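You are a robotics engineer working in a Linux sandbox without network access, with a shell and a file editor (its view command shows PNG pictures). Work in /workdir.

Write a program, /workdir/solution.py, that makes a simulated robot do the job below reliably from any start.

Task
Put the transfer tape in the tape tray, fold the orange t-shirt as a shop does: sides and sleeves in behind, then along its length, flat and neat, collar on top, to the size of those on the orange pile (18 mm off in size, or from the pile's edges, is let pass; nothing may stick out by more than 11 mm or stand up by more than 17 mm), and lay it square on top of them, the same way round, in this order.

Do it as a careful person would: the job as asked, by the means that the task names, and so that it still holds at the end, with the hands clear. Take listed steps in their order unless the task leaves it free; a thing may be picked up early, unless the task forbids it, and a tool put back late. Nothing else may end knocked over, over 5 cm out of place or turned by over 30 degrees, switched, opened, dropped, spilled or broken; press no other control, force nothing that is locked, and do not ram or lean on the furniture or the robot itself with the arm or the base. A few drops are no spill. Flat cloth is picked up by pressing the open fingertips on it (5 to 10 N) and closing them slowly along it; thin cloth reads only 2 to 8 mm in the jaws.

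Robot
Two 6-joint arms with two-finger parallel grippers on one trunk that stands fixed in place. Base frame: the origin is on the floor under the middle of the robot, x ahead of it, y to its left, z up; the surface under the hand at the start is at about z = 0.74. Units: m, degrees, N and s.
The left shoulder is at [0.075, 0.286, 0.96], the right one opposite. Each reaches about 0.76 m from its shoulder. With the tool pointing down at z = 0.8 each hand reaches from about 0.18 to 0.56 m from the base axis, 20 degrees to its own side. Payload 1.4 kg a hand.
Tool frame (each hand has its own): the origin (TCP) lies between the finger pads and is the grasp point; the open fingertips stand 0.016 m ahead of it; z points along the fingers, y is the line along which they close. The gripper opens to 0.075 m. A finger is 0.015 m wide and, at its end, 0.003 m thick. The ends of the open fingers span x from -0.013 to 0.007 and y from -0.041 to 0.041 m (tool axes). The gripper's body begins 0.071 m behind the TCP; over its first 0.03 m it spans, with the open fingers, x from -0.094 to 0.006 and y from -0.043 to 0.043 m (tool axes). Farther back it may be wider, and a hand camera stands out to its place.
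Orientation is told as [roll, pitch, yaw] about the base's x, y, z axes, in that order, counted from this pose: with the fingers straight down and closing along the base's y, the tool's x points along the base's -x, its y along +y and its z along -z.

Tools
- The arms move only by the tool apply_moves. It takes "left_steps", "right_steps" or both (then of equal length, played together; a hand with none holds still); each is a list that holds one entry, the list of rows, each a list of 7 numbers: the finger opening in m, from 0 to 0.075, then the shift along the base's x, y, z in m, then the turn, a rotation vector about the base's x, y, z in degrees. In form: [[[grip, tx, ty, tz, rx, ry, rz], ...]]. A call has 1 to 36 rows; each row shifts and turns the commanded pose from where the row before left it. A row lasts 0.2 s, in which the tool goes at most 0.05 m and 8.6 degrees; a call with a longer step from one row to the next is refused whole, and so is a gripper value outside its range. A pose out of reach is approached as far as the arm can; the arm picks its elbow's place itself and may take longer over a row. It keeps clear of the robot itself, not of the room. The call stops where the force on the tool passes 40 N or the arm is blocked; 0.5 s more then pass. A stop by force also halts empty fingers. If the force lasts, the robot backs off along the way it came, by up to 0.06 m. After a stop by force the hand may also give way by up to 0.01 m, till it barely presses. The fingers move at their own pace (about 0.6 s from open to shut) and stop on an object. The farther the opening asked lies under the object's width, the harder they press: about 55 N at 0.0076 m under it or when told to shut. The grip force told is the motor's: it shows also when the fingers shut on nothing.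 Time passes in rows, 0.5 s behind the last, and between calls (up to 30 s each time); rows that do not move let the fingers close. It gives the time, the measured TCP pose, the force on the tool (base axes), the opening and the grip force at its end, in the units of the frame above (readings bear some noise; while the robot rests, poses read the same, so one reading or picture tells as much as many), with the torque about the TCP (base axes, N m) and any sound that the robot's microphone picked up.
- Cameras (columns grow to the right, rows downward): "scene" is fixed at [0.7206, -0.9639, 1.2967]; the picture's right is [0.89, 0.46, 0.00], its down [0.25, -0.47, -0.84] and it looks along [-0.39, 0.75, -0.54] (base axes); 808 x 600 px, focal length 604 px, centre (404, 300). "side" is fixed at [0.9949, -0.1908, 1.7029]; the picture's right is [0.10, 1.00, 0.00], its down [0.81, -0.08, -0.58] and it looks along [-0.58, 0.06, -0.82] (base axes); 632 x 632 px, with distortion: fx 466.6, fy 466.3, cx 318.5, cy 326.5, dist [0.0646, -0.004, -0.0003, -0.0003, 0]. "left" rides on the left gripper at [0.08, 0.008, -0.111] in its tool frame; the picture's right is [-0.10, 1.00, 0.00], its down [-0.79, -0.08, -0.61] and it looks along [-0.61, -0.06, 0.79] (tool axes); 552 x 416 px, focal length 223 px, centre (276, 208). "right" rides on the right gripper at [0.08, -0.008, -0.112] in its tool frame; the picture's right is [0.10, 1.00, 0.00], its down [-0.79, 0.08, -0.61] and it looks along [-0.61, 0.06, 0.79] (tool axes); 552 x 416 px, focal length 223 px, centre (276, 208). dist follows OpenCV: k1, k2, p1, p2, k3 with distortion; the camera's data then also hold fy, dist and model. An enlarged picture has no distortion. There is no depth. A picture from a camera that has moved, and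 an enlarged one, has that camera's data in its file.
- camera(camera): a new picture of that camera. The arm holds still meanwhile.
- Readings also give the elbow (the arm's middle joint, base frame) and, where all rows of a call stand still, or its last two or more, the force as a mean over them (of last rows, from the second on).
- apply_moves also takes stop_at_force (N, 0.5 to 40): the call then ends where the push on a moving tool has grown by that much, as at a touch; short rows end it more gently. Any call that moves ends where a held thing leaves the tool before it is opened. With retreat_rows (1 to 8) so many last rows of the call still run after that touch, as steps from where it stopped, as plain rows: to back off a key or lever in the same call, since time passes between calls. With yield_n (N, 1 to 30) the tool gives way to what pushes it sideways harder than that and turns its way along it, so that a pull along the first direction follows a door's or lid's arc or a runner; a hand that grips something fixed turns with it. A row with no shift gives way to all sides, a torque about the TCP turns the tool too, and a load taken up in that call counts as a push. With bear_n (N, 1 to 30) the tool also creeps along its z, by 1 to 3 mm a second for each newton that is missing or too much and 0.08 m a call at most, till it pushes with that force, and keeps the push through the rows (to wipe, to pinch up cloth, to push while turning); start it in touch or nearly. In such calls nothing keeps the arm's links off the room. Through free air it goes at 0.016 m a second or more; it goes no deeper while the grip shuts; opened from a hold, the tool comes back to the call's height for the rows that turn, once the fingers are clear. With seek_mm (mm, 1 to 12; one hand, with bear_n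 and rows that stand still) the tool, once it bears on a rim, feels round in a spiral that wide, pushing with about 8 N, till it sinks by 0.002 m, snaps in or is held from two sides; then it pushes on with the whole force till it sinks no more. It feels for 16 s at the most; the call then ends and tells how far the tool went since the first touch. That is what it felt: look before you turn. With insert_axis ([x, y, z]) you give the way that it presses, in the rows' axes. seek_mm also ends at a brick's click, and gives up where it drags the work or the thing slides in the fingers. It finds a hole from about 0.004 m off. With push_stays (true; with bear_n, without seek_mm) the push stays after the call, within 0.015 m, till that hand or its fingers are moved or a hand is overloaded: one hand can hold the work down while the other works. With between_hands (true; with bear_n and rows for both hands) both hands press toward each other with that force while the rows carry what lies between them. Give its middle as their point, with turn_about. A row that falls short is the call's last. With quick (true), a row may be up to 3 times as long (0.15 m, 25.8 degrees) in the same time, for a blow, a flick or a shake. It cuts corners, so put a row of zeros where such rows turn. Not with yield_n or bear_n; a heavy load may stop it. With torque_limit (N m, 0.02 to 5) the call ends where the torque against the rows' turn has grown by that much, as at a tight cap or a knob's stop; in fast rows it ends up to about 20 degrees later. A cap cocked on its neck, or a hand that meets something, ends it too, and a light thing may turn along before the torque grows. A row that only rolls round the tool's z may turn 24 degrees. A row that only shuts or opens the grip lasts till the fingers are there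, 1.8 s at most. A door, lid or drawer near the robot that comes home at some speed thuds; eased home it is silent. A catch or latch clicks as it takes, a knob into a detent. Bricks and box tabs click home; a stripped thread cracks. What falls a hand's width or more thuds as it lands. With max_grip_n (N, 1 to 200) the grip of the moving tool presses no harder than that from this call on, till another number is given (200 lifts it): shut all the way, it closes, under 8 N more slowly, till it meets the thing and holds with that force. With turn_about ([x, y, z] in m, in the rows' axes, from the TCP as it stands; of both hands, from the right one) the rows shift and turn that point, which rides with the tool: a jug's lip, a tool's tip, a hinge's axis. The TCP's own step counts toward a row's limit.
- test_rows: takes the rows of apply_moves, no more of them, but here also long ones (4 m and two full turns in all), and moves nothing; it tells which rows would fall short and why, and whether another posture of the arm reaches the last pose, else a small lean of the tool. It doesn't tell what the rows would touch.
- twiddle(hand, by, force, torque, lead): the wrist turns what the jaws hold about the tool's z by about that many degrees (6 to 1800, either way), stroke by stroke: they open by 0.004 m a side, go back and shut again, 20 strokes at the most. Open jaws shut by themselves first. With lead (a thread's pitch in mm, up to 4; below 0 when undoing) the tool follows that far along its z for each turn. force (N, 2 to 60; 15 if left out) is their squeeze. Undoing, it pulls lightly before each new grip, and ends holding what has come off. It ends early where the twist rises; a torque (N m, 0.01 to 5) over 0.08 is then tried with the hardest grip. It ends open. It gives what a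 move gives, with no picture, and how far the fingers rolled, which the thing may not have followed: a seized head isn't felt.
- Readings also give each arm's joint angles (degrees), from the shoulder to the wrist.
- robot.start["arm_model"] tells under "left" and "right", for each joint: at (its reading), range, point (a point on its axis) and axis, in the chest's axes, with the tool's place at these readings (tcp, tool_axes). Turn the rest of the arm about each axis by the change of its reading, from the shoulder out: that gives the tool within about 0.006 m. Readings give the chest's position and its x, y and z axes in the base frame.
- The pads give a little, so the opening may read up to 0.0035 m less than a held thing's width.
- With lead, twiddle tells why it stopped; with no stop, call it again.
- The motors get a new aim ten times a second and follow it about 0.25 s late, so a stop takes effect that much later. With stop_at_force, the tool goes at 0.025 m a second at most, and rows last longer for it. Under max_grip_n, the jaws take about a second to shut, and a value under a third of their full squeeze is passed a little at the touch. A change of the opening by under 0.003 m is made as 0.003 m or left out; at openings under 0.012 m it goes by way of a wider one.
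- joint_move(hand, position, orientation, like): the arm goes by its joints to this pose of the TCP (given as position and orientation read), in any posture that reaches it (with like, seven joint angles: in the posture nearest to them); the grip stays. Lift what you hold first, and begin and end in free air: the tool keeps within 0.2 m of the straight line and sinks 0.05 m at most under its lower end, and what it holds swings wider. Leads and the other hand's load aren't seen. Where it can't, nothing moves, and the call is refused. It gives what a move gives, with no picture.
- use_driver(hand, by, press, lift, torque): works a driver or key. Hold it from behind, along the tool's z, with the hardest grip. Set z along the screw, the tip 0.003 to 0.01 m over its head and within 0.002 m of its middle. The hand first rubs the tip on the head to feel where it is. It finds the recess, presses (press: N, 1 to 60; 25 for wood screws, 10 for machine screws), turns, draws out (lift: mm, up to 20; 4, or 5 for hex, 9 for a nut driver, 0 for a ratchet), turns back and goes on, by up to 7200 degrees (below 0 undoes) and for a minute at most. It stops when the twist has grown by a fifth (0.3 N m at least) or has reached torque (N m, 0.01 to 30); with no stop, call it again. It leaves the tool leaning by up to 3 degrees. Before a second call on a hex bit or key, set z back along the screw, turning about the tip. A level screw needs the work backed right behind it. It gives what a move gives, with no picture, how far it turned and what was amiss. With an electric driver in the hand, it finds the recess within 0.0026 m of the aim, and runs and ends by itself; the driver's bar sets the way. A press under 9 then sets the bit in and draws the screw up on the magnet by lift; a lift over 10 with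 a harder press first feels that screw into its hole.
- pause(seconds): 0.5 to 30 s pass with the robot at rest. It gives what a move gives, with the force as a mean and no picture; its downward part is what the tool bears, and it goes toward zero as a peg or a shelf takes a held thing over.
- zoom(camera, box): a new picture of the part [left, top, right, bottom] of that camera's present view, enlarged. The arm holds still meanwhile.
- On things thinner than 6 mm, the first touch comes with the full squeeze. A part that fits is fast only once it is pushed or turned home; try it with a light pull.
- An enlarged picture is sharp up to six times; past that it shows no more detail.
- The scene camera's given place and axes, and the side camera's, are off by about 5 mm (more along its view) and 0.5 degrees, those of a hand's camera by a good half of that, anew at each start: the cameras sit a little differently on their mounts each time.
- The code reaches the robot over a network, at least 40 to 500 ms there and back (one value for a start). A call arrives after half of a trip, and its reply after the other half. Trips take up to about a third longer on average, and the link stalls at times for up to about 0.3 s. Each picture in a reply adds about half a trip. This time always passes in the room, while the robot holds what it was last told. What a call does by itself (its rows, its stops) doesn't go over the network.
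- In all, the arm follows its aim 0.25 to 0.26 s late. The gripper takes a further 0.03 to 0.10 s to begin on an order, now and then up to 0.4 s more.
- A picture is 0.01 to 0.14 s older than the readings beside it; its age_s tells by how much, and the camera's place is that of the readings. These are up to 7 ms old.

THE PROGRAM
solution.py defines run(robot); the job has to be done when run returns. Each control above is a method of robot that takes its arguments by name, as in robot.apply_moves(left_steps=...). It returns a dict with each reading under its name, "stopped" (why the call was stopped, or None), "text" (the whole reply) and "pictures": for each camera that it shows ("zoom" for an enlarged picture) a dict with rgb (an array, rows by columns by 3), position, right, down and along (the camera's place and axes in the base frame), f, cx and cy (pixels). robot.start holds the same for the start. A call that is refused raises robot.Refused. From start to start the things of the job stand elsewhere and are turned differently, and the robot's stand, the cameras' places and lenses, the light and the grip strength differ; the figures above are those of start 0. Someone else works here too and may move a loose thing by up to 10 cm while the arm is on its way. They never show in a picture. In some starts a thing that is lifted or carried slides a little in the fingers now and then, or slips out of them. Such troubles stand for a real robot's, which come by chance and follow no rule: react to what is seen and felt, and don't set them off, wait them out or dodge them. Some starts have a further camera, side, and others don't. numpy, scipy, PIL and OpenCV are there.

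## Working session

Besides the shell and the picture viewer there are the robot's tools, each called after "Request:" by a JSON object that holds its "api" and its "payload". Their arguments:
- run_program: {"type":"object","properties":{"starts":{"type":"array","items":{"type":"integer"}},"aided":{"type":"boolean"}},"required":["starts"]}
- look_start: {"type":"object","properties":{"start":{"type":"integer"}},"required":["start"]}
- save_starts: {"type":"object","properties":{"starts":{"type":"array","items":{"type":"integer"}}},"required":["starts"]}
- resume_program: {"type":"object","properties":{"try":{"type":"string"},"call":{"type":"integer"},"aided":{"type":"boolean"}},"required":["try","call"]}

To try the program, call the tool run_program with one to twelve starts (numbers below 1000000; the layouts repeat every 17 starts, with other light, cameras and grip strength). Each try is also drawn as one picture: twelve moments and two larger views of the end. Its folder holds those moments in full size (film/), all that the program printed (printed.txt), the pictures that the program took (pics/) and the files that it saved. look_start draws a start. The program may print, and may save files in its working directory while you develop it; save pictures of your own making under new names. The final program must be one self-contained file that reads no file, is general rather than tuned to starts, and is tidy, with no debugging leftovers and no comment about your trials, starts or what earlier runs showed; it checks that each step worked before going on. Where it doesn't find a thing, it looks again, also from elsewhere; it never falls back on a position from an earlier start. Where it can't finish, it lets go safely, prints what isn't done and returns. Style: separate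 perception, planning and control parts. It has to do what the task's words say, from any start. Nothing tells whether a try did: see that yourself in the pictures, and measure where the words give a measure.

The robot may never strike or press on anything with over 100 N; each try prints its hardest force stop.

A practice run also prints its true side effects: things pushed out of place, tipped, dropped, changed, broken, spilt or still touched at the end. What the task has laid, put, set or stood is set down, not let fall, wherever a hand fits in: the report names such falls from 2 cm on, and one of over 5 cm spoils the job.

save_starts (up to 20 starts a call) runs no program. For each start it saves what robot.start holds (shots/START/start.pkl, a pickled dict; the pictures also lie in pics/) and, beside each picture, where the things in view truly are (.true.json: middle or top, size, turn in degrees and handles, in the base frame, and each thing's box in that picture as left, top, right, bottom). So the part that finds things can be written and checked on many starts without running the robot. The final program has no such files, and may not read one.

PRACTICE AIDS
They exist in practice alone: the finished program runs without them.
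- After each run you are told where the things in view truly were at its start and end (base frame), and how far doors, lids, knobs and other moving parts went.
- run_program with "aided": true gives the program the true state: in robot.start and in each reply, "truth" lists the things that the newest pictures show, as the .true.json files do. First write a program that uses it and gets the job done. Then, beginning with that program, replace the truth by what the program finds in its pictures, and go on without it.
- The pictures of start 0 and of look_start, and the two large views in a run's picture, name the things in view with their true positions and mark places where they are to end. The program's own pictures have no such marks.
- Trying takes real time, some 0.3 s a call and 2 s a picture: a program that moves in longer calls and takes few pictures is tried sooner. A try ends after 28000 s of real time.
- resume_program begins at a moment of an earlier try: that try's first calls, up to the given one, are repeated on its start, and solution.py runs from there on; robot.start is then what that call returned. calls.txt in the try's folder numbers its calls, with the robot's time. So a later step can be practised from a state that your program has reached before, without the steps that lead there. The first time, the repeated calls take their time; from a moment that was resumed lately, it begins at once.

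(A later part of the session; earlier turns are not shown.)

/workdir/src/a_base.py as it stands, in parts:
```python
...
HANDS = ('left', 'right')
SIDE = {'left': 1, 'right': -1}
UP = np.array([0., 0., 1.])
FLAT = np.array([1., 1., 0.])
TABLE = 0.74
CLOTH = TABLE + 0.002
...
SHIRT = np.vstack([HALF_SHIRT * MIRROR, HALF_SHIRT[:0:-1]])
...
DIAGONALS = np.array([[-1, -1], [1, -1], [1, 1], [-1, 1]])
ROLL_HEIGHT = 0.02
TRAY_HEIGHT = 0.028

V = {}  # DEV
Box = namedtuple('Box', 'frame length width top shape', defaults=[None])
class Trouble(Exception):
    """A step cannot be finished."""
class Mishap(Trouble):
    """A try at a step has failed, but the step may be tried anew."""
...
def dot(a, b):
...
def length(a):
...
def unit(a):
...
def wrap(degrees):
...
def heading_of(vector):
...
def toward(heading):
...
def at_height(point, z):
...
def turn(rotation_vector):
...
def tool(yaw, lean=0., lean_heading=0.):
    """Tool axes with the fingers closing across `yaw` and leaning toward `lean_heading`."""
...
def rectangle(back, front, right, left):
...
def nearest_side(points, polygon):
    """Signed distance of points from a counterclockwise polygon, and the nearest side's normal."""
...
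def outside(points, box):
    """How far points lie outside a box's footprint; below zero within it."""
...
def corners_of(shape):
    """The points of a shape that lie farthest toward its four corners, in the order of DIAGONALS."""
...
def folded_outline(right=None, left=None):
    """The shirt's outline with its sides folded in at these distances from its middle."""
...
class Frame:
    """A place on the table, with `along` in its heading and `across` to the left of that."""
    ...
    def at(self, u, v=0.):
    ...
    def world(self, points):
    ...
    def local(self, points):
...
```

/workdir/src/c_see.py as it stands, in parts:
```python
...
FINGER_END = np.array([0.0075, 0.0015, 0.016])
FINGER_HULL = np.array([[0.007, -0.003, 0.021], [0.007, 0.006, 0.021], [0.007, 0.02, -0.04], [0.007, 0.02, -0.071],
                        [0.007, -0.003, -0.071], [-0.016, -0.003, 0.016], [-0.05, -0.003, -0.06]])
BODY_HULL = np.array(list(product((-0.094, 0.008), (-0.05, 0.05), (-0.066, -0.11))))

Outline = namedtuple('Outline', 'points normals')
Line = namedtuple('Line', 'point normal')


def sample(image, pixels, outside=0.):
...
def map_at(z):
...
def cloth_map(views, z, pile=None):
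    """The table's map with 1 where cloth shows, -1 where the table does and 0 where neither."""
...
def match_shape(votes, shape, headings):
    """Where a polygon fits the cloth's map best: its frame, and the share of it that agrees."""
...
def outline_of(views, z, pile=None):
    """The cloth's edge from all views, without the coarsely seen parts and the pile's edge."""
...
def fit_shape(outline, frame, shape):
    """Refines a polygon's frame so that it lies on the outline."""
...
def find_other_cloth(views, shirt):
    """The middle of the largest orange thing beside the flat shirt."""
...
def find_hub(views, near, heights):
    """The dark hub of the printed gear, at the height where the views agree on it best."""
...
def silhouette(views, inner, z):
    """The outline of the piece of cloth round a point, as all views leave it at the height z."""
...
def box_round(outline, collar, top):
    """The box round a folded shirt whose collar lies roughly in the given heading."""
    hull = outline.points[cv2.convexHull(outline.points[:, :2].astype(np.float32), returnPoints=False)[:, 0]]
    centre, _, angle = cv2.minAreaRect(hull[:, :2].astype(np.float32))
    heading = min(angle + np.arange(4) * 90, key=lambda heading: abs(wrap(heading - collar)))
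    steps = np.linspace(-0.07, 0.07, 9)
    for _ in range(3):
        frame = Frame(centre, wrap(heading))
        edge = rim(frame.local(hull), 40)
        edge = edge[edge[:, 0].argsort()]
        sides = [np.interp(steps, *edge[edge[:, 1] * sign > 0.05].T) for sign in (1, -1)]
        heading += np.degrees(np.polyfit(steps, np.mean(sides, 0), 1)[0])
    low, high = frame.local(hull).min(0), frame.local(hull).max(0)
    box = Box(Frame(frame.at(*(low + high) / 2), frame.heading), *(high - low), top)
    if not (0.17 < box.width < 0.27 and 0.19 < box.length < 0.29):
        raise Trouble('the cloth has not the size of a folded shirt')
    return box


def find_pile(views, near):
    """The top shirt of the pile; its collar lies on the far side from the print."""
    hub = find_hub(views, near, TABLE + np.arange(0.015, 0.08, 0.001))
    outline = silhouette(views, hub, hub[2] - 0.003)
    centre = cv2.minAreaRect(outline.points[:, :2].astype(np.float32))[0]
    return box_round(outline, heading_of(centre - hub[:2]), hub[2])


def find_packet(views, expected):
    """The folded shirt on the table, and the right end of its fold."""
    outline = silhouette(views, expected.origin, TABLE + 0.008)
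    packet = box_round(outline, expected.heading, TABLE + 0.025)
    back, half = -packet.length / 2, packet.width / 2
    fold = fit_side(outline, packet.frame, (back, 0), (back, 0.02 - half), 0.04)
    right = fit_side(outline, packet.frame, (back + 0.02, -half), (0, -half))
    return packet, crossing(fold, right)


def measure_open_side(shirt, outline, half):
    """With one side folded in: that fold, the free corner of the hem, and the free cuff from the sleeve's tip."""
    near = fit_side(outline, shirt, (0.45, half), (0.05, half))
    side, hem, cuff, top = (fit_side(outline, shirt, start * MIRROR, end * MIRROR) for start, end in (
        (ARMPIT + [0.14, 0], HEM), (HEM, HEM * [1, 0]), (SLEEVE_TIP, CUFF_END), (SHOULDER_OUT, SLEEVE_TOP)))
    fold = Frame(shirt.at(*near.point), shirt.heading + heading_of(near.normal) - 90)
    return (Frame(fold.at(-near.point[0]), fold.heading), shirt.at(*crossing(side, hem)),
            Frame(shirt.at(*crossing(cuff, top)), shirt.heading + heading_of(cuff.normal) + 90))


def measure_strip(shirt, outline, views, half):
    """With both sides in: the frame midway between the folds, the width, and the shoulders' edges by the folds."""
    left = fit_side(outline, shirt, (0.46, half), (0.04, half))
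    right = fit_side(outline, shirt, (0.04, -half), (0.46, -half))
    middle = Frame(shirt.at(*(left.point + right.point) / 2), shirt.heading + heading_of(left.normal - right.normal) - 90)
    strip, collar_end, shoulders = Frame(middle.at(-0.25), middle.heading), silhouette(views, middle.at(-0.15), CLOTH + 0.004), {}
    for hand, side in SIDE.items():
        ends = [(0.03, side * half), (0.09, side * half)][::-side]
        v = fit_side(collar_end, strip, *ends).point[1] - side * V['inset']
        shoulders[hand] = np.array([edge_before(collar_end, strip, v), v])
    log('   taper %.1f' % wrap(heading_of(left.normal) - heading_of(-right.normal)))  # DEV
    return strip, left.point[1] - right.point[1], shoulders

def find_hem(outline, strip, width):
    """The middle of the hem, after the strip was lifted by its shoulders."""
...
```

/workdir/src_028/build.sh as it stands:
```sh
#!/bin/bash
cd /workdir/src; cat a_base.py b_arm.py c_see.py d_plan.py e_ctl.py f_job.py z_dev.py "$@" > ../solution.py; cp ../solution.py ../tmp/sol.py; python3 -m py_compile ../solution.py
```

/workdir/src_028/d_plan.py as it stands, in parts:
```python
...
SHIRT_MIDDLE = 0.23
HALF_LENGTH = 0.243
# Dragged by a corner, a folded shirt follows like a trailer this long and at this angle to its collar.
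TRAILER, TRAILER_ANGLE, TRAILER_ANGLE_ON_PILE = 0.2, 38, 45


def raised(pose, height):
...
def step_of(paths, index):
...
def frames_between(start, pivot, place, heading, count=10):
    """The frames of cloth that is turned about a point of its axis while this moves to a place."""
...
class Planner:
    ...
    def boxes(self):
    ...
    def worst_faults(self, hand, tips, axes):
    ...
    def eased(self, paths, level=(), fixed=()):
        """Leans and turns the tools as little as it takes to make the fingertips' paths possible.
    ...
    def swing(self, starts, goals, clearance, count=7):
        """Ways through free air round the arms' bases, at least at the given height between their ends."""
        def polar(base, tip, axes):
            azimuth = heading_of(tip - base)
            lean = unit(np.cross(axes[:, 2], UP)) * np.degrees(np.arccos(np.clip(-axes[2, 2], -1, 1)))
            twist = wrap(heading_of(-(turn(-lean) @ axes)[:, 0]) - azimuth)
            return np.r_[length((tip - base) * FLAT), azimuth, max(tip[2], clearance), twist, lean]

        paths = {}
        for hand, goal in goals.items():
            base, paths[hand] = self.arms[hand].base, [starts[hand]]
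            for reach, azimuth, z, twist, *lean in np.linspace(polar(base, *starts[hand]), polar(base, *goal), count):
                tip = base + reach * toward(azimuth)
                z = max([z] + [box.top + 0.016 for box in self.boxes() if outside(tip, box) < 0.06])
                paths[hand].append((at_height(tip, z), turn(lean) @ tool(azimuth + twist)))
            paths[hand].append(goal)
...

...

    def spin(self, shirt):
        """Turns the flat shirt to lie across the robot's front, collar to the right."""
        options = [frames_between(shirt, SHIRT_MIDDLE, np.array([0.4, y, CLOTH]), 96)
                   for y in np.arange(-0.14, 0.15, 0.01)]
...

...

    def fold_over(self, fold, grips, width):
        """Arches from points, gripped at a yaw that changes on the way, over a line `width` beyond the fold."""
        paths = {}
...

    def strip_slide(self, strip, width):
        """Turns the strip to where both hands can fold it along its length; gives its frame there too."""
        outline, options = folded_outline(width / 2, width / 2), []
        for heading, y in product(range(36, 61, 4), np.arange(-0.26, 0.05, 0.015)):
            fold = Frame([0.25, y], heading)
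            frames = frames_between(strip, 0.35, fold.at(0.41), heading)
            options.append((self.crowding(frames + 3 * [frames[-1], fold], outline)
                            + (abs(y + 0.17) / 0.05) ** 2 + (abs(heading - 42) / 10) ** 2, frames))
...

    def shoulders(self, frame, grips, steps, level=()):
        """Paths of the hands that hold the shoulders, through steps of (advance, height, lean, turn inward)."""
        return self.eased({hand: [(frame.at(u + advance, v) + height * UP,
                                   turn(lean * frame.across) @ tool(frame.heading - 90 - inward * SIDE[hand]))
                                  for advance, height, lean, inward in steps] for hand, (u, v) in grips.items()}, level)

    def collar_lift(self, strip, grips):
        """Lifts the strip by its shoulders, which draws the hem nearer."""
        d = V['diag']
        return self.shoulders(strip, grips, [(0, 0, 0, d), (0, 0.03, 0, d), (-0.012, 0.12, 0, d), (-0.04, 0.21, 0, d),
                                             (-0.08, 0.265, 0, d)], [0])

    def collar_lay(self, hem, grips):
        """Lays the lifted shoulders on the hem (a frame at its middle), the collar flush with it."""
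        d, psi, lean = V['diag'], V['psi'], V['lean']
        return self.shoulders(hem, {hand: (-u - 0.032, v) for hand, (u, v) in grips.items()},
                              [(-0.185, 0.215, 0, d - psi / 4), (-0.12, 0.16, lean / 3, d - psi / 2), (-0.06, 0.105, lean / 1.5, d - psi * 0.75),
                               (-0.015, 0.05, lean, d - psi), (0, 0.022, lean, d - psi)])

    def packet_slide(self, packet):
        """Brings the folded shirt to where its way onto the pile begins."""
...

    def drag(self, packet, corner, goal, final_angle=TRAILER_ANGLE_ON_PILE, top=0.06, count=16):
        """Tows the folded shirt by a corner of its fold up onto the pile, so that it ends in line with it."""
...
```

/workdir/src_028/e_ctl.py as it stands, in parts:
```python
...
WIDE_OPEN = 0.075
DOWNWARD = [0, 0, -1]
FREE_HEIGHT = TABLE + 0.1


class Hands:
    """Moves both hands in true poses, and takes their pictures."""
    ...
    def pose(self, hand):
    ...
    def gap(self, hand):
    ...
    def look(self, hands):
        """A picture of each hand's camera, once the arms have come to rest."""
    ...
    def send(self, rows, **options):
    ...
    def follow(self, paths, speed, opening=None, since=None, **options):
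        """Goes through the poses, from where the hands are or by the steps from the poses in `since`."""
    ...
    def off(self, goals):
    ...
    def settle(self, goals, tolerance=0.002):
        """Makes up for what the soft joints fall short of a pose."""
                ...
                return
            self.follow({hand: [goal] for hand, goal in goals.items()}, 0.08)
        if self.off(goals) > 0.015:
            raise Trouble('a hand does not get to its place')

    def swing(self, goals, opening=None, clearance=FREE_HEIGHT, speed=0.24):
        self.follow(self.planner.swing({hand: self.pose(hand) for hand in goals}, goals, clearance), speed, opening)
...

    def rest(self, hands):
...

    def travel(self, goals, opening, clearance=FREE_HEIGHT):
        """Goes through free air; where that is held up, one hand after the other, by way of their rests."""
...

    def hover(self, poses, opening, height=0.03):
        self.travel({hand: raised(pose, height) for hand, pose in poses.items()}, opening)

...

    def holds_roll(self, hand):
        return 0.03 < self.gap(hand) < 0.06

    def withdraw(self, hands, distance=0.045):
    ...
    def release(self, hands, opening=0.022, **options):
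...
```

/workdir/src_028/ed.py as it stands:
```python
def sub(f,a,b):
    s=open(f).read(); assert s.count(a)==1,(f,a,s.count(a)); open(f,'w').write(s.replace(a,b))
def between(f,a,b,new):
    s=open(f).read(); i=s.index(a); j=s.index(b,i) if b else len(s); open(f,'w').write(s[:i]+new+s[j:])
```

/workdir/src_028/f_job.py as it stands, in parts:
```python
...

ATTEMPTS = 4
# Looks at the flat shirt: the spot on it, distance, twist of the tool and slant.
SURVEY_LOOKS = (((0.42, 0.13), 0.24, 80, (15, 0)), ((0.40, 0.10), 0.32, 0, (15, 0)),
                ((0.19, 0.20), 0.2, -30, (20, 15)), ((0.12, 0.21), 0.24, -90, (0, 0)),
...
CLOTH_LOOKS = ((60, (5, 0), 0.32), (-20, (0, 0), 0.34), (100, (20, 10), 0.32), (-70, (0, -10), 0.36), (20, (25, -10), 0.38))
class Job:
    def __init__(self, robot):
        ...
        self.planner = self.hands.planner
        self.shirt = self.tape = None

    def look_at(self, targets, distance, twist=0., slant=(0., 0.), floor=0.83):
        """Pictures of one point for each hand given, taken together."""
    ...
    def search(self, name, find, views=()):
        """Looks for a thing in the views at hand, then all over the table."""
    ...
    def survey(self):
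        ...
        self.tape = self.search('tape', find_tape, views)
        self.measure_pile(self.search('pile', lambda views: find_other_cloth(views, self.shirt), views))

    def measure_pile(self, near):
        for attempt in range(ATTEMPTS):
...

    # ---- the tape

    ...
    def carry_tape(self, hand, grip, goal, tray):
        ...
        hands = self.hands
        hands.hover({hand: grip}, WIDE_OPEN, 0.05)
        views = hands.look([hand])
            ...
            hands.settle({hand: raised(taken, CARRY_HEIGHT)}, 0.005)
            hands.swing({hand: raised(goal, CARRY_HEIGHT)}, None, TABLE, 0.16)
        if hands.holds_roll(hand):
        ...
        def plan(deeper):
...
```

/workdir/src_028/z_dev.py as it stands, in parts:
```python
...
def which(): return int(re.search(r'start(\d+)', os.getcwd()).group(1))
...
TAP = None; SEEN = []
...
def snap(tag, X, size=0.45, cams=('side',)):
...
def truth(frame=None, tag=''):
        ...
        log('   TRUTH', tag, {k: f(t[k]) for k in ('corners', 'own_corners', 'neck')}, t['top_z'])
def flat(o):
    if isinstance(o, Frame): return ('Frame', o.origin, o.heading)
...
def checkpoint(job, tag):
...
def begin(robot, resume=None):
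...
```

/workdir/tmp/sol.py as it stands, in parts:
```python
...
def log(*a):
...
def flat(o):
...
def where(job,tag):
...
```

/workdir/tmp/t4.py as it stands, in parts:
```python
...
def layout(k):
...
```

View /workdir/tmp/m.png

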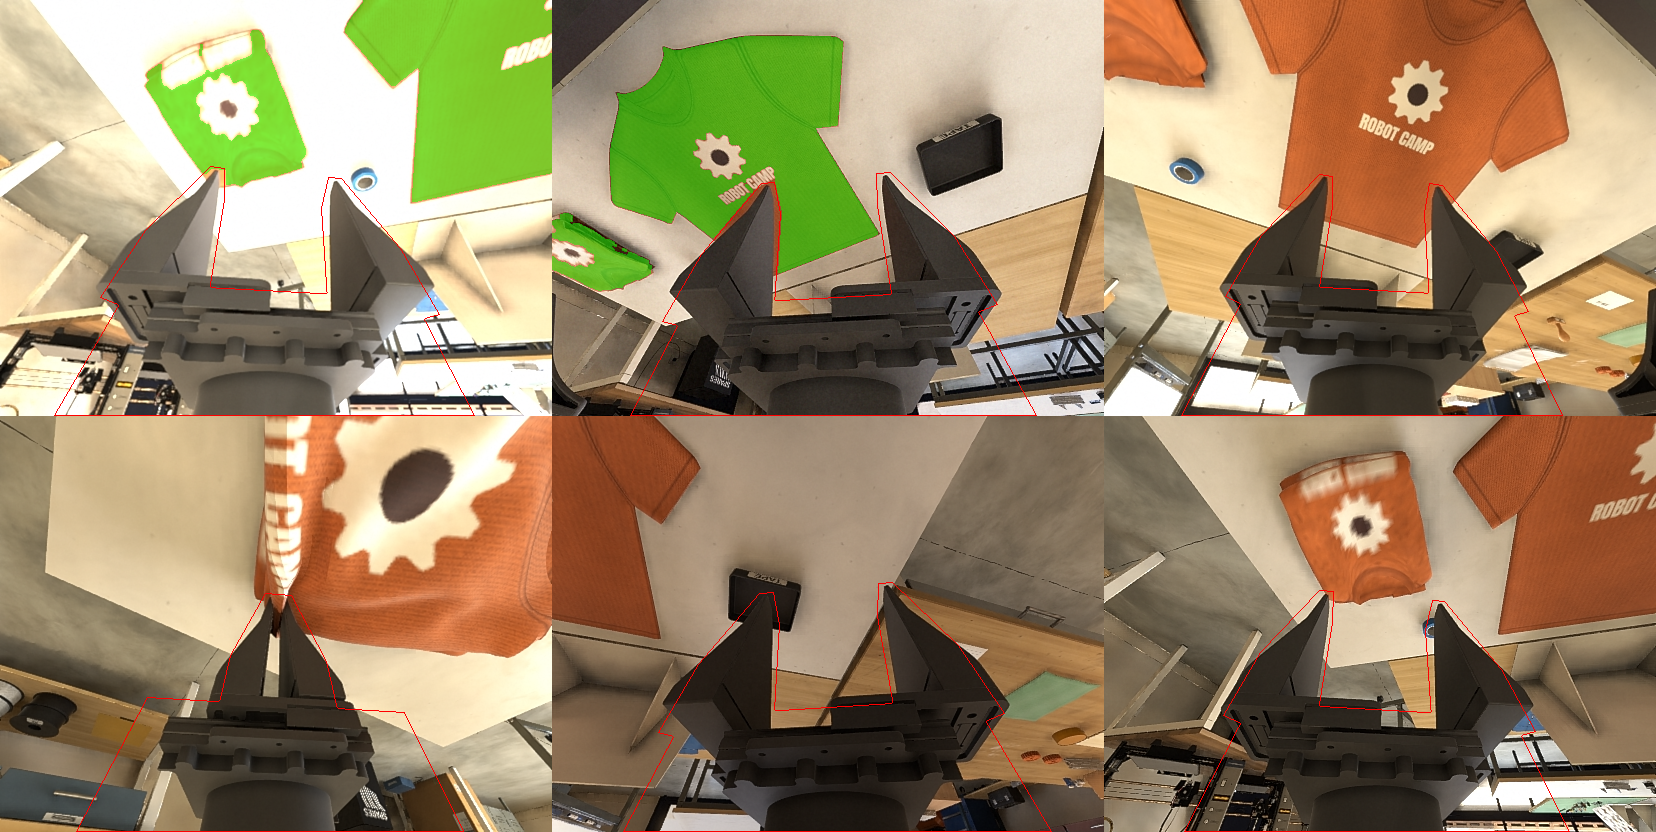

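```bash
cd /workdir/src; python3 - <<'E'
from ed import *
sub('c_see.py',"[0.007, 0.02, -0.04], [0.007, 0.02, -0.071],","[0.007, 0.023, -0.04], [0.007, 0.023, -0.071],")
sub('c_see.py',"(-0.066, -0.11)","(-0.06, -0.11)")
sub('c_see.py','''    box = Box(Frame(frame.at(*(low + high) / 2), frame.heading), *(high - low), top)
''','''    frame = Frame(frame.at(*(low + high) / 2), frame.heading)
    box = Box(frame, *(high - low), top, frame.local(hull))
''')
between('c_see.py','def find_pile(views, near):','def measure_open_side','''def find_pile(views, near):
    """The top shirt of the pile, whose collar lies on the far side from the print, and the print's hub."""
    hub = find_hub(views, near, TABLE + np.arange(0.015, 0.08, 0.001))
    outline = silhouette(views, hub, hub[2] - 0.003)
    centre = cv2.minAreaRect(outline.points[:, :2].astype(np.float32))[0]
    return box_round(outline, heading_of(centre - hub[:2]), hub[2]), hub


def find_packet(views, expected):
    """The folded shirt on the table."""
    return box_round(silhouette(views, expected.origin, TABLE + 0.008), expected.heading, TABLE + 0.025)


def find_on_pile(views, packet, pile):
    """The folded shirt's frame and corners, from what it adds to the pile's outline."""
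    points = silhouette(views, pile.frame.origin, pile.top + 0.006).points
    directions = np.array([toward(heading) for heading in range(0, 360, 5)]).T
    seen, bare = (points @ directions).max(0), (pile.frame.world(pile.shape) @ directions).max(0)

    def placed(x):
        return Frame(pile.frame.at(*x[:2]), pile.frame.heading + np.degrees(x[2] / CORNER_RADIUS))

    def misfits(x):
        return np.r_[np.maximum((placed(x).world(packet.shape) @ directions).max(0) + x[3], bare) - seen, 3 * x[3]]

    best = min((least_squares(misfits, guess + (0,), loss='soft_l1', f_scale=0.003, max_nfev=25)
                for guess in product((-0.015, 0.015), repeat=3)), key=lambda fit: fit.cost)
    log('   on pile misfit %.1f grown %.1f' % (1000 * np.sqrt(np.mean(best.fun ** 2)), 1000 * best.x[3]))  # DEV
    if np.sqrt(np.mean(best.fun ** 2)) > 0.012:
        raise Trouble('the shirt on the pile has lost its shape')
    frame = placed(best.x)
    outermost = frame.world(corners_of(frame.local(points)))
    in_sight = nearest_side(pile.frame.local(outermost), pile.shape)[0] > 0.004
    return frame, np.where(in_sight[:, None], outermost, frame.world(corners_of(packet.shape)))


def lies_at(views, frame, shape, pile):
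    """Whether the pictures bear out that cloth of this shape lies in the frame."""
    votes = cloth_map(views, CLOTH + 0.004)
    points, votes = map_at(CLOTH)[votes != 0], votes[votes != 0]
    beyond = nearest_side(frame.local(points), shape)[0]
    telling = (np.abs(np.abs(beyond) - 0.035) < 0.015) & (outside(points, pile) > 0.06)
    log('   lies_at', (votes * beyond > 0)[telling].sum(), telling.sum())  # DEV
    return (votes * beyond > 0)[telling].sum() <= 0.15 * telling.sum()


''')
sub('a_base.py','ROLL_HEIGHT = 0.02\n','CORNER_RADIUS = 0.14\nROLL_HEIGHT = 0.02\n')
sub('c_see.py','''    hull = outline.points[cv2.convexHull(outline.points[:, :2].astype(np.float32), returnPoints=False)[:, 0]]
''','''    hull = outline.points[cv2.convexHull(outline.points[:, :2].astype(np.float32), returnPoints=False)[:, 0]]
''')
# planning
between('d_plan.py','    def fold_over(self','    def strip_slide','''    def fold_over(self, fold, grips):
        """Arches from points, gripped at a yaw that changes on the way, over a line at a distance from the fold."""
        paths = {}
        for hand, (start, width, first, last, lean) in grips.items():
            radius = -fold.local(start)[1] - width - 0.015
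            paths[hand] = [(start + radius * (1 - np.cos(angle)) * fold.across
                            + (0.55 * radius * np.sin(angle) + 0.018 * min(1, angle)) * UP,
                            tool(fold.heading + np.interp(angle, [0.4, 2.6], [first, last]),
                                 lean * angle / np.pi, fold.heading + 90))
                           for angle in np.radians([0, 25, 60, 90, 120, 150, 180])]
        return self.eased(paths, level=[0])

    def side_fold(self, fold, hem_corner, cuff, width, deeper):
        """Folds the second side in by the hem's corner and the sleeve's tip; a little narrower at the sleeve."""
        tip = cuff.at(0.02 + deeper, 0.014 + deeper)
        yaw = min(range(0, -36, -5), key=lambda yaw: -yaw / 5 + self.worst_faults(
            'right', tip[None], tool(fold.heading + yaw, 15, fold.heading + yaw)[None])[0])
        log('   sleeve yaw', yaw)  # DEV
        return self.fold_over(fold, {
            'left': (hem_corner + (0.015 + deeper) * (fold.across - fold.along), width, -180, -180, 0),
            'right': (tip, width - V['taper'], yaw, yaw / 2 + V['spsi'], 15)})

''')
between('d_plan.py','    def collar_lift','    def packet_slide','''    def collar_lift(self, strip, grips):
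        """Lifts the strip by its shoulders, which draws the hem nearer."""
        return self.shoulders(strip, grips, [(0, 0, 0), (0, 0.03, 0), (-0.012, 0.12, 0), (-0.04, 0.21, 0),
                                             (-0.08, 0.265, 0)], [0])

    def collar_lay(self, hem, grips):
        """Lays the lifted shoulders on the hem (a frame at its middle), the collar flush with it."""
        return self.shoulders(hem, {hand: (-u - V['short'], v) for hand, (u, v) in grips.items()},
                              [(-0.185, 0.215, 0), (-0.12, 0.16, 7), (-0.06, 0.105, 13), (-0.015, 0.05, 20),
                               (0, 0.022, 20), (0, 0.016, 20)])

''')
between('d_plan.py','    def shoulders(self','    def collar_lift','''    def shoulders(self, frame, grips, steps, level=()):
        """Paths of the hands that hold the shoulders, through steps of (advance, height, lean)."""
        return self.eased({hand: [(frame.at(u + advance, v) + height * UP,
                                   turn(lean * frame.across) @ tool(frame.heading - 90 - 25 * SIDE[hand]))
                                  for advance, height, lean in steps] for hand, (u, v) in grips.items()}, level)

''')
between('d_plan.py','    def drag(self',None,'''    def drag(self, packet, deeper, count=16):
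        """Tows the folded shirt by the right end of its fold up onto the pile, so that it ends in line with it."""
        grip, top = corners_of(packet.shape)[0] + [0.005 + deeper, 0.016 + deeper], self.pile.top
        first = toward(packet.frame.heading + TRAILER_ANGLE)
        last = toward(self.pile.frame.heading + V['final'])
        start, end = packet.frame.at(*grip) + TRAILER * first, self.pile.frame.at(*grip) + TRAILER * last
        way = length(end - start)
        knots = np.array([start, start - 0.3 * way * first, end + 0.45 * way * last, end])
        t = np.linspace(0, 1, count)[:, None]
        axle = np.hstack([(1 - t) ** 3, 3 * t * (1 - t) ** 2, 3 * t ** 2 * (1 - t), t ** 3]) @ knots
        ahead = unit(np.hstack([(1 - t) ** 2, 2 * t * (1 - t), t ** 2]) @ np.diff(knots, axis=0))
        tips = axle + TRAILER * ahead
        gone = np.r_[0, np.cumsum(length(np.diff(tips, axis=0)))]
        tips[:, 2] = np.interp(gone, [0, 0.07, gone[-1] - 0.08, gone[-1]], [CLOTH, top + V['top'], top + V['top'], top + 0.018])
        yaws = heading_of(-ahead) - TRAILER_ANGLE - 90
        return self.eased({'right': [(tip, tool(yaw)) for tip, yaw in zip(tips, yaws)]}, level=[0])

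    def misplacement(self, frame):
        """How a shirt in this frame lies off the pile: along, across, and turned (as the way of a corner)."""
        turned = np.radians(wrap(frame.heading - self.pile.frame.heading))
        return np.r_[self.pile.frame.local(frame.origin), CORNER_RADIUS * turned]

    def tug(self, frame, corners, deeper):
        """The outward pull at a corner that best squares the shirt on the pile, and the way inward from that corner."""
        wrong, pile, options = self.misplacement(frame), self.pile.frame, []
        for corner, (end, side) in zip(corners, DIAGONALS):
            inward = -end * frame.along
            grip = at_height(corner + (0.005 * (end < 0) + deeper) * inward - (0.017 + deeper) * side * frame.across,
                             self.pile.top + 0.012)
            lever = grip * FLAT - frame.origin * FLAT
            for angle in range(-50, 51, 10):
                pull = toward(heading_of(lever) + angle)
                spin = np.cross(lever, pull) / FRICTION_RADIUS ** 2
                effect = np.r_[pile.axes @ pull, CORNER_RADIUS * spin[2]]
                amount = max(-dot(wrong, effect) / dot(effect, effect), 0)
                options.append((length(wrong + amount * effect) + abs(angle) / 50000, grip, inward,
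                                amount * (pull + np.cross(spin, lever)) + 0.004 * end * inward))
        left, grip, inward, way = min(options, key=lambda option: option[0])
        log('   tug at', pile.local(grip), 'by', pile.axes @ way, 'leaves %.4f' % left)  # DEV
        axes = tool(frame.heading - 90)
        path = [(grip, axes), (grip + 0.014 * UP + 0.008 * inward, axes), (grip + way + 0.014 * UP, axes), (grip + way + 0.006 * UP, axes)]
        return self.eased({'right': path}, level=range(len(path))), inward


''')
sub('d_plan.py','''TRAILER, TRAILER_ANGLE, TRAILER_ANGLE_ON_PILE = 0.2, 38, 45
''','''TRAILER, TRAILER_ANGLE, TRAILER_ANGLE_ON_PILE = 0.2, 38, 45
FRICTION_RADIUS = 0.095
''')
# control
between('e_ctl.py','    def hover(self','    def holds_roll','''    def hover(self, poses, opening):
        self.travel({hand: raised(pose, HOVER_HEIGHT) for hand, pose in poses.items()}, opening)

    def press(self, poses, force):
        """Sets the open fingertips down at the poses and bears on them."""
        self.settle({hand: raised(pose, 0.032) for hand, pose in poses.items()}, 0.004)
        self.settle({hand: raised(pose, 0.01) for hand, pose in poses.items()})
        log('   over', *[(1000 * (self.pose(h)[0] - p[0])).round(1) for h, p in poses.items()])  # DEV
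        self.send({hand: [[self.opening[hand]] + [0] * 6] * 6 for hand in poses}, bear_n=force, insert_axis=DOWNWARD)
        log('   bear', *[(1000 * (self.pose(h)[0] - p[0])).round(1) for h, p in poses.items()])  # DEV

    def slide(self, paths):
        """Takes the cloth along under the open fingertips."""
        self.press(step_of(paths, 0), 4)
        self.follow(step_of(paths, slice(1, None)), 0.09, since=step_of(paths, 0), bear_n=4, insert_axis=DOWNWARD)
        log('   slid', *[(1000 * (self.pose(h)[0] - p[-1][0])).round(1) for h, p in paths.items()])  # DEV
        self.follow({hand: [(at_height(path[-1][0], self.pose(hand)[0][2]), path[-1][1])] for hand, path in paths.items()},
                    0.05, bear_n=4, insert_axis=DOWNWARD)
        self.withdraw(paths)

    def pinch(self, poses, creep=np.zeros(3)):
        """Pinches up cloth and lifts it a little; the hands shift by `creep` while the fingers shut."""
        self.press(poses, 8)
        openings = [*np.arange(max(self.opening[hand] for hand in poses) - 0.01, 0.0115, -0.01), 0]
        step = creep / len(openings) - 1e-4 * UP
        self.send({hand: [[opening, *step, 0, 0, 0] for opening in openings] for hand in poses})
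        log('   shut', *[(1000 * (self.pose(h)[0] - p[0])).round(1) for h, p in poses.items()], [self.gap(h) for h in poses])  # DEV
        self.follow({hand: [raised(self.pose(hand), 0.025)] for hand in poses}, 0.1)
        log('   lift', *[(1000 * (self.pose(h)[0] - p[0])).round(1) for h, p in poses.items()], [self.gap(h) for h in poses])  # DEV
        if min(map(self.gap, poses)) < FIRM_PINCH:
            raise Mishap('the cloth cannot be pinched up')

    def carry(self, paths, speed):
        """Takes pinched cloth along the paths; where an arm falls short, on from the next step."""
        done, count = 1, max(map(len, paths.values()))
        while done < count:
            self.follow(step_of(paths, slice(done, None)), speed)
            log('   carried', *[(1000 * (self.pose(h)[0] - p[-1][0])).round(1) for h, p in paths.items()], [self.gap(h) for h in paths])  # DEV
            done += 1 + np.argmin([self.off(step_of(paths, index)) for index in range(done, count)])
            if min(map(self.gap, paths)) < FIRM_PINCH / 2:
                self.follow(step_of(paths, slice(done - 1, 0, -1)), speed)
                raise Mishap('the cloth slipped from the fingers')

    def stroke_out(self, ends, way):
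        """Lets go low over the cloth and moves on, so that the pinched ends lie down flat."""
        self.settle(ends)
        self.grip(ends, 0.02)
        self.follow(self.planner.eased({hand: [(tip + share * way, axes) for share in (0.5, 1)]
                                        for hand, (tip, axes) in ends.items()}), 0.06)
        self.withdraw(ends)

    def let_go(self):
        """Sets down whatever the hands have shut on, and opens them."""
        tips = {hand: self.pose(hand)[0] for hand in HANDS if self.opening[hand] == 0}
        if tips:
            floors = {hand: max([CLOTH] + [box.top for box in self.planner.boxes() if outside(tip, box) < 0.02])
                      for hand, tip in tips.items()}
            self.follow({hand: [(at_height(tip, floors[hand] + 0.01), self.pose(hand)[1])] for hand, tip in tips.items()}, 0.08)
            self.release(tips, min(max(map(self.gap, tips)) + 0.02, WIDE_OPEN))

''')
sub('e_ctl.py','FREE_HEIGHT = TABLE + 0.1\n','FREE_HEIGHT = TABLE + 0.1\nHOVER_HEIGHT = 0.06\nFIRM_PINCH = 0.0015\n')
sub('e_ctl.py','''        if self.off(goals) > 0.015:
''','''        log('   unsettled', *[(1000 * (self.pose(h)[0] - p[0])).round(1) for h, p in goals.items()]) if self.off(goals) > 0.006 else 0  # DEV
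        if self.off(goals) > 0.015:
''')
sub('e_ctl.py','''        if self.off(goals) > 0.015:
            raise Trouble(''','''        if self.off(goals) > 0.015:
            raise Mishap(''')
E
sed -n '/def look_at/,/# ---- the shirt/p' f_job.py | head -5
```

```text
    def look_at(self, targets, distance, twist=0., slant=(0., 0.), floor=0.83):
        """Pictures of one point for each hand given, taken together."""
        divide = (targets['left'][1] + targets['right'][1]) / 2 if len(targets) == 2 else None
        self.hands.travel({hand: self.planner.view_pose(hand, at_height(target, TABLE), distance, twist, slant, divide, floor)
                           for hand, target in targets.items()}, WIDE_OPEN)
```

```bash
cd /workdir/src; python3 - <<'E'
from ed import *
sub('d_plan.py','''        """Ways through free air round the arms' bases, at least at the given height between their ends."""''','''        """Ways through free air round the arms' bases, with a clearance over what lies beneath them."""''')
sub('d_plan.py','max(tip[2], clearance), twist','max(tip[2], TABLE + clearance), twist')
sub('d_plan.py','[box.top + 0.016 for box','[box.top + clearance for box')
sub('d_plan.py','''    def spin(self, shirt):
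        """Turns the flat shirt to lie across the robot's front, collar to the right."""
        options = [frames_between(shirt, SHIRT_MIDDLE, np.array([0.4, y, CLOTH]), 96)''','''    def spin(self, shirt):
        """Turns the flat shirt to lie across the robot's front, collar to the right."""
        options = [frames_between(shirt.frame, SHIRT_MIDDLE, np.array([0.4, y, CLOTH]), 95)''')
sub('d_plan.py','''    def strip_slide(self, strip, width):
        """Turns the strip to where both hands can fold it along its length; gives its frame there too."""
        outline, options = folded_outline(width / 2, width / 2), []''','''    def strip_slide(self, strip):
        """Turns the strip to where both hands can fold it along its length."""
        options = []''')
sub('d_plan.py','frames_between(strip, 0.35,','frames_between(strip.frame, 0.35,')
sub('d_plan.py','[frames[-1], fold], outline)','[frames[-1], fold], strip.shape)')
sub('e_ctl.py','FREE_HEIGHT = TABLE + 0.1\n','CLEARANCE = 0.1\n')
s=open('e_ctl.py').read().replace('clearance=FREE_HEIGHT','clearance=CLEARANCE'); open('e_ctl.py','w').write(s)
between('e_ctl.py','    def travel(self','    def hover','''    def travel(self, goals, opening):
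        """Goes through free air; where that is held up, one hand after the other, by way of their rests."""
        if not self.swing(goals, opening):
            log('   travel held up', self.off(goals))  # DEV
            self.rest(HANDS)
            if not all([self.swing({hand: goal}, opening) for hand, goal in goals.items()]):
                raise Mishap('a hand does not get to its place')

''')
s=open('f_job.py').read().replace('None, TABLE, 0.16)','None, 0.016, 0.16)').replace("hands.hover({hand: grip}, WIDE_OPEN, 0.05)","hands.hover({hand: grip}, WIDE_OPEN)"); open('f_job.py','w').write(s)
sub('f_job.py','self.shirt = self.tape = None','self.shirt = self.tape = self.hub = self.packet = None')
between('f_job.py','    def measure_pile(self','    # ---- the tape','''    def look_round(self, target, find):
        """Looks at a folded shirt from three sides, and from farther off if it isn't found."""
        for attempt in range(ATTEMPTS):
            views = [view for twist, slant in ((-70, (0, -20)), (0, (0, 0)), (70, (0, 20)))
                     for view in self.look_at({'right': target}, 0.34 + 0.03 * attempt, twist + 10 * attempt, slant, 0.87)]
            try:
                return find(views)
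            except Trouble as trouble:
                log('   not found:', trouble)  # DEV
                if attempt == ATTEMPTS - 1:
                    raise

    def measure_pile(self, views):
        near = self.search('pile', lambda views: find_other_cloth(views, self.shirt), views)
        self.planner.pile, self.hub = self.look_round(near, lambda views: find_pile(views, near))
        log('pile', self.planner.pile.frame.origin, self.planner.pile.frame.heading, np.round(self.planner.pile[1:4], 4))  # DEV

    def check_pile(self):
        """Measures the pile anew if its print is no longer where it was."""
        views = self.look_at({'right': self.hub}, 0.34, floor=0.87)
        with suppress(Trouble):
            log('   hub moved', find_hub(views, self.hub, self.hub[2:]) - self.hub)  # DEV
            if length(find_hub(views, self.hub, self.hub[2:]) - self.hub) < 0.012:
                return
        self.planner.pile, self.hub = self.look_round(self.hub, lambda views: find_pile(views, self.hub))

''')
sub('f_job.py',"        self.measure_pile(self.search('pile', lambda views: find_other_cloth(views, self.shirt), views))\n","        self.measure_pile(views)\n")
between('f_job.py','    # ---- the shirt',None,'''    # ---- looking at the shirt

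    @property
    def width(self):
        return self.planner.pile.width - V['less']

    def see_cloth(self, shape, spots, measure=lambda *seen: None):
        """Looks at the shirt, more and more, till its known outline is found and can be measured."""
        views, expected = [], self.shirt
        for twist, slant, distance in CLOTH_LOOKS:
            views += self.look_at({hand: self.shirt.at(*spot) for hand, spot in spots.items()}, distance, twist, slant)
            if len(views) >= 2 * len(spots):
                frame, agreement = match_shape(cloth_map(views, CLOTH, self.planner.pile), shape,
                                               expected.heading + np.arange(-30, 31, 3))
                log('   seen', frame.origin, frame.heading, agreement)  # DEV
                if agreement > 0.6:
                    with suppress(Trouble):
                        outline = outline_of(views, CLOTH + 0.002, self.planner.pile)
                        self.shirt = fit_shape(outline, frame, shape)
                        return Cloth(self.shirt, shape, measure(self.shirt, outline, views))
        raise Trouble('the shirt does not lie as it should')

    def see_flat(self):
        return self.see_cloth(SHIRT, {'left': (0.36, 0), 'right': (0.12, 0)})

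    def see_open_side(self):
        half = self.width / 2
        return self.see_cloth(folded_outline(left=half), {'left': (0.36, -0.01), 'right': (0.12, -0.03)},
                              lambda frame, outline, views: measure_open_side(frame, outline, half))

    def see_strip(self):
        """The shirt with both sides in; its frame then lies midway between the folds."""
        half = self.width / 2
        strip = self.see_cloth(folded_outline(half, half), {'left': (0.32, 0), 'right': (0.05, 0)},
                               lambda frame, outline, views: measure_strip(frame, outline, views, half))
        self.shirt, width, shoulders = strip.marks
        log('strip', self.shirt.origin, self.shirt.heading, 'width %.4f' % width, shoulders)  # DEV
        truth(self.shirt)  # DEV
        return Cloth(self.shirt, strip.shape, (width, shoulders))

    def see_packet(self):
        self.hands.rest(['left'])
        self.packet = self.look_round(self.shirt.origin, lambda views: find_packet(views, self.shirt))
        log('packet', self.packet.frame.origin, self.packet.frame.heading, 'turned', self.packet.frame.heading - self.shirt.heading, np.round(self.packet[1:4], 4))  # DEV
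        truth(self.packet.frame)  # DEV
        self.shirt = self.packet.frame
        return self.packet

    def see_on_pile(self):
        pile = self.planner.pile
        return self.look_round(pile.frame.origin, lambda views: find_on_pile(views, self.packet, pile))

    # ---- handling the shirt

    def handle(self, see, act, cloth=None):
        """Acts on the shirt as it was seen; after a mishap, lets go, looks again and tries anew."""
        for attempt in range(ATTEMPTS):
            try:
                return act(see() if attempt or not cloth else cloth, attempt)
            except Mishap as mishap:
                log('   MISHAP', mishap)  # DEV
                self.hands.let_go()
                if attempt == ATTEMPTS - 1:
                    raise

    def approach(self, cloth, paths, opening, attempt):
        """Brings the hands over the paths' beginning; on a first try, checks that the shirt still lies there."""
        log('   plan %.2f' % self.planner.last[0], self.planner.last[1])  # DEV
        self.hands.hover(step_of(paths, 0), opening)
        if not attempt and not lies_at(self.hands.look(paths), cloth.frame, cloth.shape, self.planner.pile):
            raise Mishap('the shirt was moved')

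    def take(self, cloth, paths, opening, attempt):
        self.approach(cloth, paths, opening + DEEPER * attempt, attempt)
        self.hands.pinch(step_of(paths, 0))

    def slide_into_place(self, see, plan, cloth=None):
        """Slides the shirt till it is seen where the plan wants it; gives that last sight of it."""
        def slide(cloth, attempt):
            paths, goal = plan(cloth)
            self.approach(cloth, paths, 0.07, attempt)
            self.hands.slide(paths)
            return goal

        for _ in range(ATTEMPTS):
            self.shirt = goal = self.handle(see, slide, cloth)
            cloth = see()
            middle = cloth.shape.mean(0)
            log('slid to', goal.at(*middle), goal.heading, 'off', cloth.frame.at(*middle) - goal.at(*middle), cloth.frame.heading - goal.heading)  # DEV
            if abs(wrap(cloth.frame.heading - goal.heading)) < 12 and length(cloth.frame.at(*middle) - goal.at(*middle)) < 0.035:
                return cloth
        raise Trouble('the shirt does not slide into place')

    def flip(self, shirt, attempt):
        paths, laid = self.planner.flip(shirt.frame, self.width / 2)
        self.take(shirt, paths, 0.03, attempt)
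        self.hands.carry(step_of(paths, slice(6)), 0.18)
        self.hands.carry(step_of(paths, slice(5, None)), 0.14)
        self.hands.release(HANDS)
        self.shirt = laid

    def fold_side(self, shirt, attempt):
        fold, hem_corner, cuff = shirt.marks
        log('flipped', self.shirt.origin, self.shirt.heading, 'near', self.shirt.local(fold.origin), fold.heading, 'hem', self.shirt.local(hem_corner), 'sleeve', self.shirt.local(cuff.origin))  # DEV
        paths = self.planner.side_fold(fold, hem_corner, cuff, self.width, DEEPER * attempt)
        self.take(shirt, paths, 0.028, attempt)
        self.hands.carry(paths, 0.12)
        self.hands.stroke_out(step_of(paths, -1), 0.045 * fold.across)
        self.shirt = Frame(fold.at(0, -self.width / 2), fold.heading)

    def fold_collar(self, strip, attempt):
        width, shoulders = strip.marks
        grips = {hand: point + [V['depth'] + DEEPER * attempt, 0] for hand, point in shoulders.items()}
        paths = self.planner.collar_lift(strip.frame, grips)
        self.take(strip, paths, 0.03, attempt)
        self.hands.carry(paths, 0.14)
        hem = find_hem(outline_of(self.hands.look(HANDS), CLOTH + 0.004, self.planner.pile), strip.frame, width)
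        log('   hem', strip.frame.local(hem.origin), hem.heading - strip.frame.heading, grips)  # DEV
        paths = self.planner.collar_lay(hem, grips)
        log('   lay', self.planner.last)  # DEV
        self.hands.carry({hand: [self.hands.pose(hand)] + path[:-1] for hand, path in paths.items()}, 0.12)
        self.hands.stroke_out(step_of(paths, -1), 0.06 * hem.along)
        self.shirt = Frame(hem.at(-HALF_LENGTH / 2), hem.heading)

    def drag(self, packet, attempt):
        self.check_pile()
        paths = self.planner.drag(packet, DEEPER * attempt)
        self.take(packet, paths, 0.05, attempt)
        self.hands.carry(step_of(paths, slice(10)), 0.09)  # DEV
        snap('drag', self.planner.pile.frame.at(0.08, 0.1), 0.4, ('scene',))  # DEV
        paths = step_of(paths, slice(9, None))  # DEV
        self.hands.carry(paths, 0.09)
        self.hands.settle(step_of(paths, -1))
        self.hands.release(['right'], 0.03)

    def tug(self, seen, attempt):
        paths, inward = self.planner.tug(*seen, DEEPER * attempt)
        log('   plan %.2f' % self.planner.last[0], self.planner.last[1])  # DEV
        self.hands.hover(step_of(paths, 0), 0.04)
        self.hands.pinch(step_of(paths, 0), 0.016 * inward)
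        self.hands.carry(paths, 0.05)
        self.hands.settle(step_of(paths, -1))
        self.hands.release(['right'], 0.03)

    # ---- the steps

    def fold_first_side(self):
        """Turns the shirt across, lifts it by the line of one fold and lays it face down with that side on its back."""
        shirt = self.slide_into_place(self.see_flat, self.planner.spin, Cloth(self.shirt, SHIRT, None))
        self.handle(self.see_flat, self.flip, shirt)

    def fold_second_side(self):
        self.handle(self.see_open_side, self.fold_side)

    def fold_in_half(self):
        """Lifts the strip by its shoulders and lays them on the hem, so that the collar comes on top."""
        self.handle(self.see_strip, self.fold_collar, self.slide_into_place(self.see_strip, self.planner.strip_slide))

    def lay_on_pile(self):
        self.handle(self.see_packet, self.drag, self.slide_into_place(self.see_packet, self.planner.packet_slide))

    def square_on_pile(self):
        """Tugs at the shirt's corners till it lies square; the more tugs it took, the more is let pass."""
        for tolerance in np.linspace(0.006, 0.013, 7):
            seen = self.see_on_pile()
            log('on pile', (1000 * self.planner.misplacement(seen[0])).round(1)); on_pile(self)  # DEV
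            if length(self.planner.misplacement(seen[0])) < tolerance:
                return
            self.handle(self.see_on_pile, self.tug, seen)
        raise Trouble('the shirt does not come to lie square')


''')
sub('f_job.py','ATTEMPTS = 4\n','ATTEMPTS = 4\nDEEPER = 0.003\n')
sub('c_see.py',"Line = namedtuple('Line', 'point normal')\n","Line = namedtuple('Line', 'point normal')\nCloth = namedtuple('Cloth', 'frame shape marks')\n")
sub('z_dev.py','def flat(o):','''def on_pile(job):
    t = TAP.truth.get('folded orange t-shirt'); s = TAP.truth.get('orange t-shirt')
    snap('pile', job.planner.pile.frame.origin + 0.04 * UP, 0.3, ('scene',))
    if t and s:
        T = Frame(t['centre'], t['yaw'] + 90); c = T.local(np.array(s['corners'])); c = c[np.argsort(heading_of(c - c.mean(0)))]; r = lambda p: (1000 * p).round().astype(int).tolist()
        log('   ONPILE mid', r(c.mean(0)), '%.1f' % np.mean((heading_of(c - c.mean(0)) % 90) - 45), 'ADCB', r(c), 'neck', r(T.local(np.array(s['neck']))), s['top_z'], 'pile seen', r(T.local(job.planner.pile.frame.origin)), '%.1f' % (job.planner.pile.frame.heading - T.heading))
def flat(o):''')
E
cat > x1.py <<'E'
def variants(k):
    V.update(less=0.003,taper=[0.004,0.01][k%2],spsi=[0,20][k//2%2],depth=[0.017,0.021][k//4%2],inset=0.014,short=0.03,top=[0.06,0.08][k//3%2],final=40); log(V)
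def main(robot):
    job = begin(robot); variants(which()%12)
    for step in ('survey', 'put_tape_away', 'fold_first_side', 'fold_second_side', 'fold_in_half','lay_on_pile','square_on_pile'):
        getattr(job, step)(); checkpoint(job, step)
    job.hands.rest(HANDS)
E
./build.sh x1.py; cat > ../tmp/t5.py <<'E'
import sys; sys.path.insert(0,'/workdir/tmp')
from t4 import *
sol.log=lambda *a:None
rect=rectangle(-.117,.117,-.105,.105)
for i,k in enumerate(range(17)):
    variants(i%12)
    P,sh,tape=layout(k); t0=time.time(); out=[]
    paths,e=P.spin(Cloth(sh,SHIRT,None)); fr=Frame(Frame(e.at(.23),92).at(-.23),92)
    paths,laid=P.flip(fr,0.102)
    laid=Frame(laid.at(0,0.01),90); fold=Frame(laid.at(0,0.102),90); cuff=Frame(laid.at(0.102,-0.286),90+32)
    p=P.side_fold(fold,laid.at(0.484,-0.182),cuff,0.204,0); out.append(P.last); yaw=heading_of(p['right'][0][1][:,1])-180
    paths,strip=P.strip_slide(Cloth(laid,folded_outline(.1,.1),None)); strip=Frame(strip.at(0.008,-0.012),strip.heading+3.5)
    g={'left':(0.03,0.081),'right':(0.024,-0.081)}
    p=P.collar_lift(strip,g); out.append(P.last)
    hem=Frame(strip.at(0.205,-0.01),strip.heading)
    P.collar_lay(hem,g); out.append(P.last)
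    pk=Box(Frame(hem.at(-0.122),hem.heading),0.244,0.212,0.77,rect)
    paths,f=P.packet_slide(pk)
    P.drag(pk._replace(frame=f),0); out.append(P.last)
    for d in DIAGONALS:
        F=Frame(P.pile.frame.at(*-0.015*d),P.pile.frame.heading); P.tug(F,F.world(corners_of(rect)),0); out.append(P.last)
    print(k,'%.0f'%yaw,*['%.1f%s'%(x[0],x[1].astype(int).tolist()) for x in out],'%.1fs'%(time.time()-t0))
E
python3 ../tmp/t5.py | tr -d ',' 
```

```text
0 0 0.0[0 0 0 0 0 0] 0.0[27 9 1 2 4 1] 0.0[22 7 1 12 4 0] 0.0[0 0 0] 0.0[0 0 0] 0.0[1 0 0] 0.0[0 0 0] 0.4[5 1 21] 2.0s
1 -360 0.0[0 0 0 1 0 0] 0.0[22 9 1 3 4 2] 0.0[16 7 0 14 5 0] 0.0[0 0 0] 0.0[0 0 0] 0.0[0 0 0] 0.0[0 0 0] 1.1[4 2 10] 2.7s
2 0 0.0[0 0 0 0 0 0] 0.0[27 9 1 2 4 1] 0.0[22 7 1 12 4 0] 0.0[0 0 0] 0.0[0 0 0] 0.0[6 1 0] 0.0[0 0 0] 0.0[0 0 0] 2.3s
3 -6 0.0[0 0 0 16 4 1] 0.0[14 8 1 6 4 2] 0.0[10 7 0 17 8 1] 0.0[0 0 0] 0.0[0 0 0] 0.0[0 0 0] 0.0[0 0 0] 0.3[32 15 17] 2.6s
4 -360 0.0[0 0 0 8 1 0] 0.0[22 9 1 3 4 2] 0.0[16 7 0 14 5 0] 0.0[0 1 0] 0.0[0 0 0] 0.0[14 1 0] 0.0[0 0 0] 0.0[0 0 0] 2.8s
5 -0 0.0[0 0 0 12 2 0] 0.0[14 8 1 6 4 2] 0.0[10 7 0 17 8 1] 0.0[0 0 0] 0.0[0 0 0] 0.0[0 0 0] 0.0[0 0 0] 0.3[35 21 18] 2.8s
6 0 0.0[0 0 0 0 0 0] 0.0[27 9 1 2 4 1] 0.0[22 7 1 12 4 0] 0.0[0 1 0] 0.0[0 0 0] 0.0[18 7 1] 0.0[0 0 0] 0.0[0 0 0] 2.5s
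7 0 0.0[0 0 0 0 0 0] 0.0[27 9 1 2 4 1] 0.0[22 7 1 12 4 0] 0.0[0 0 0] 0.0[0 0 0] 0.0[5 1 0] 0.0[0 0 0] 0.1[10 1 3] 2.3sTraceback (most recent call last):
  File "/workdir/src/../tmp/t5.py", line 7, in <module>
    P,sh,tape=layout(k); t0=time.time(); out=[]
              ~~~~~~^^^
  File "/workdir/tmp/t4.py", line 13, in layout
    P.tray=Box(Frame(T['tape tray']['centre'],90),0.13,0.118,0.768)
                     ~^^^^^^^^^^^^^
KeyError: 'tape tray'
```

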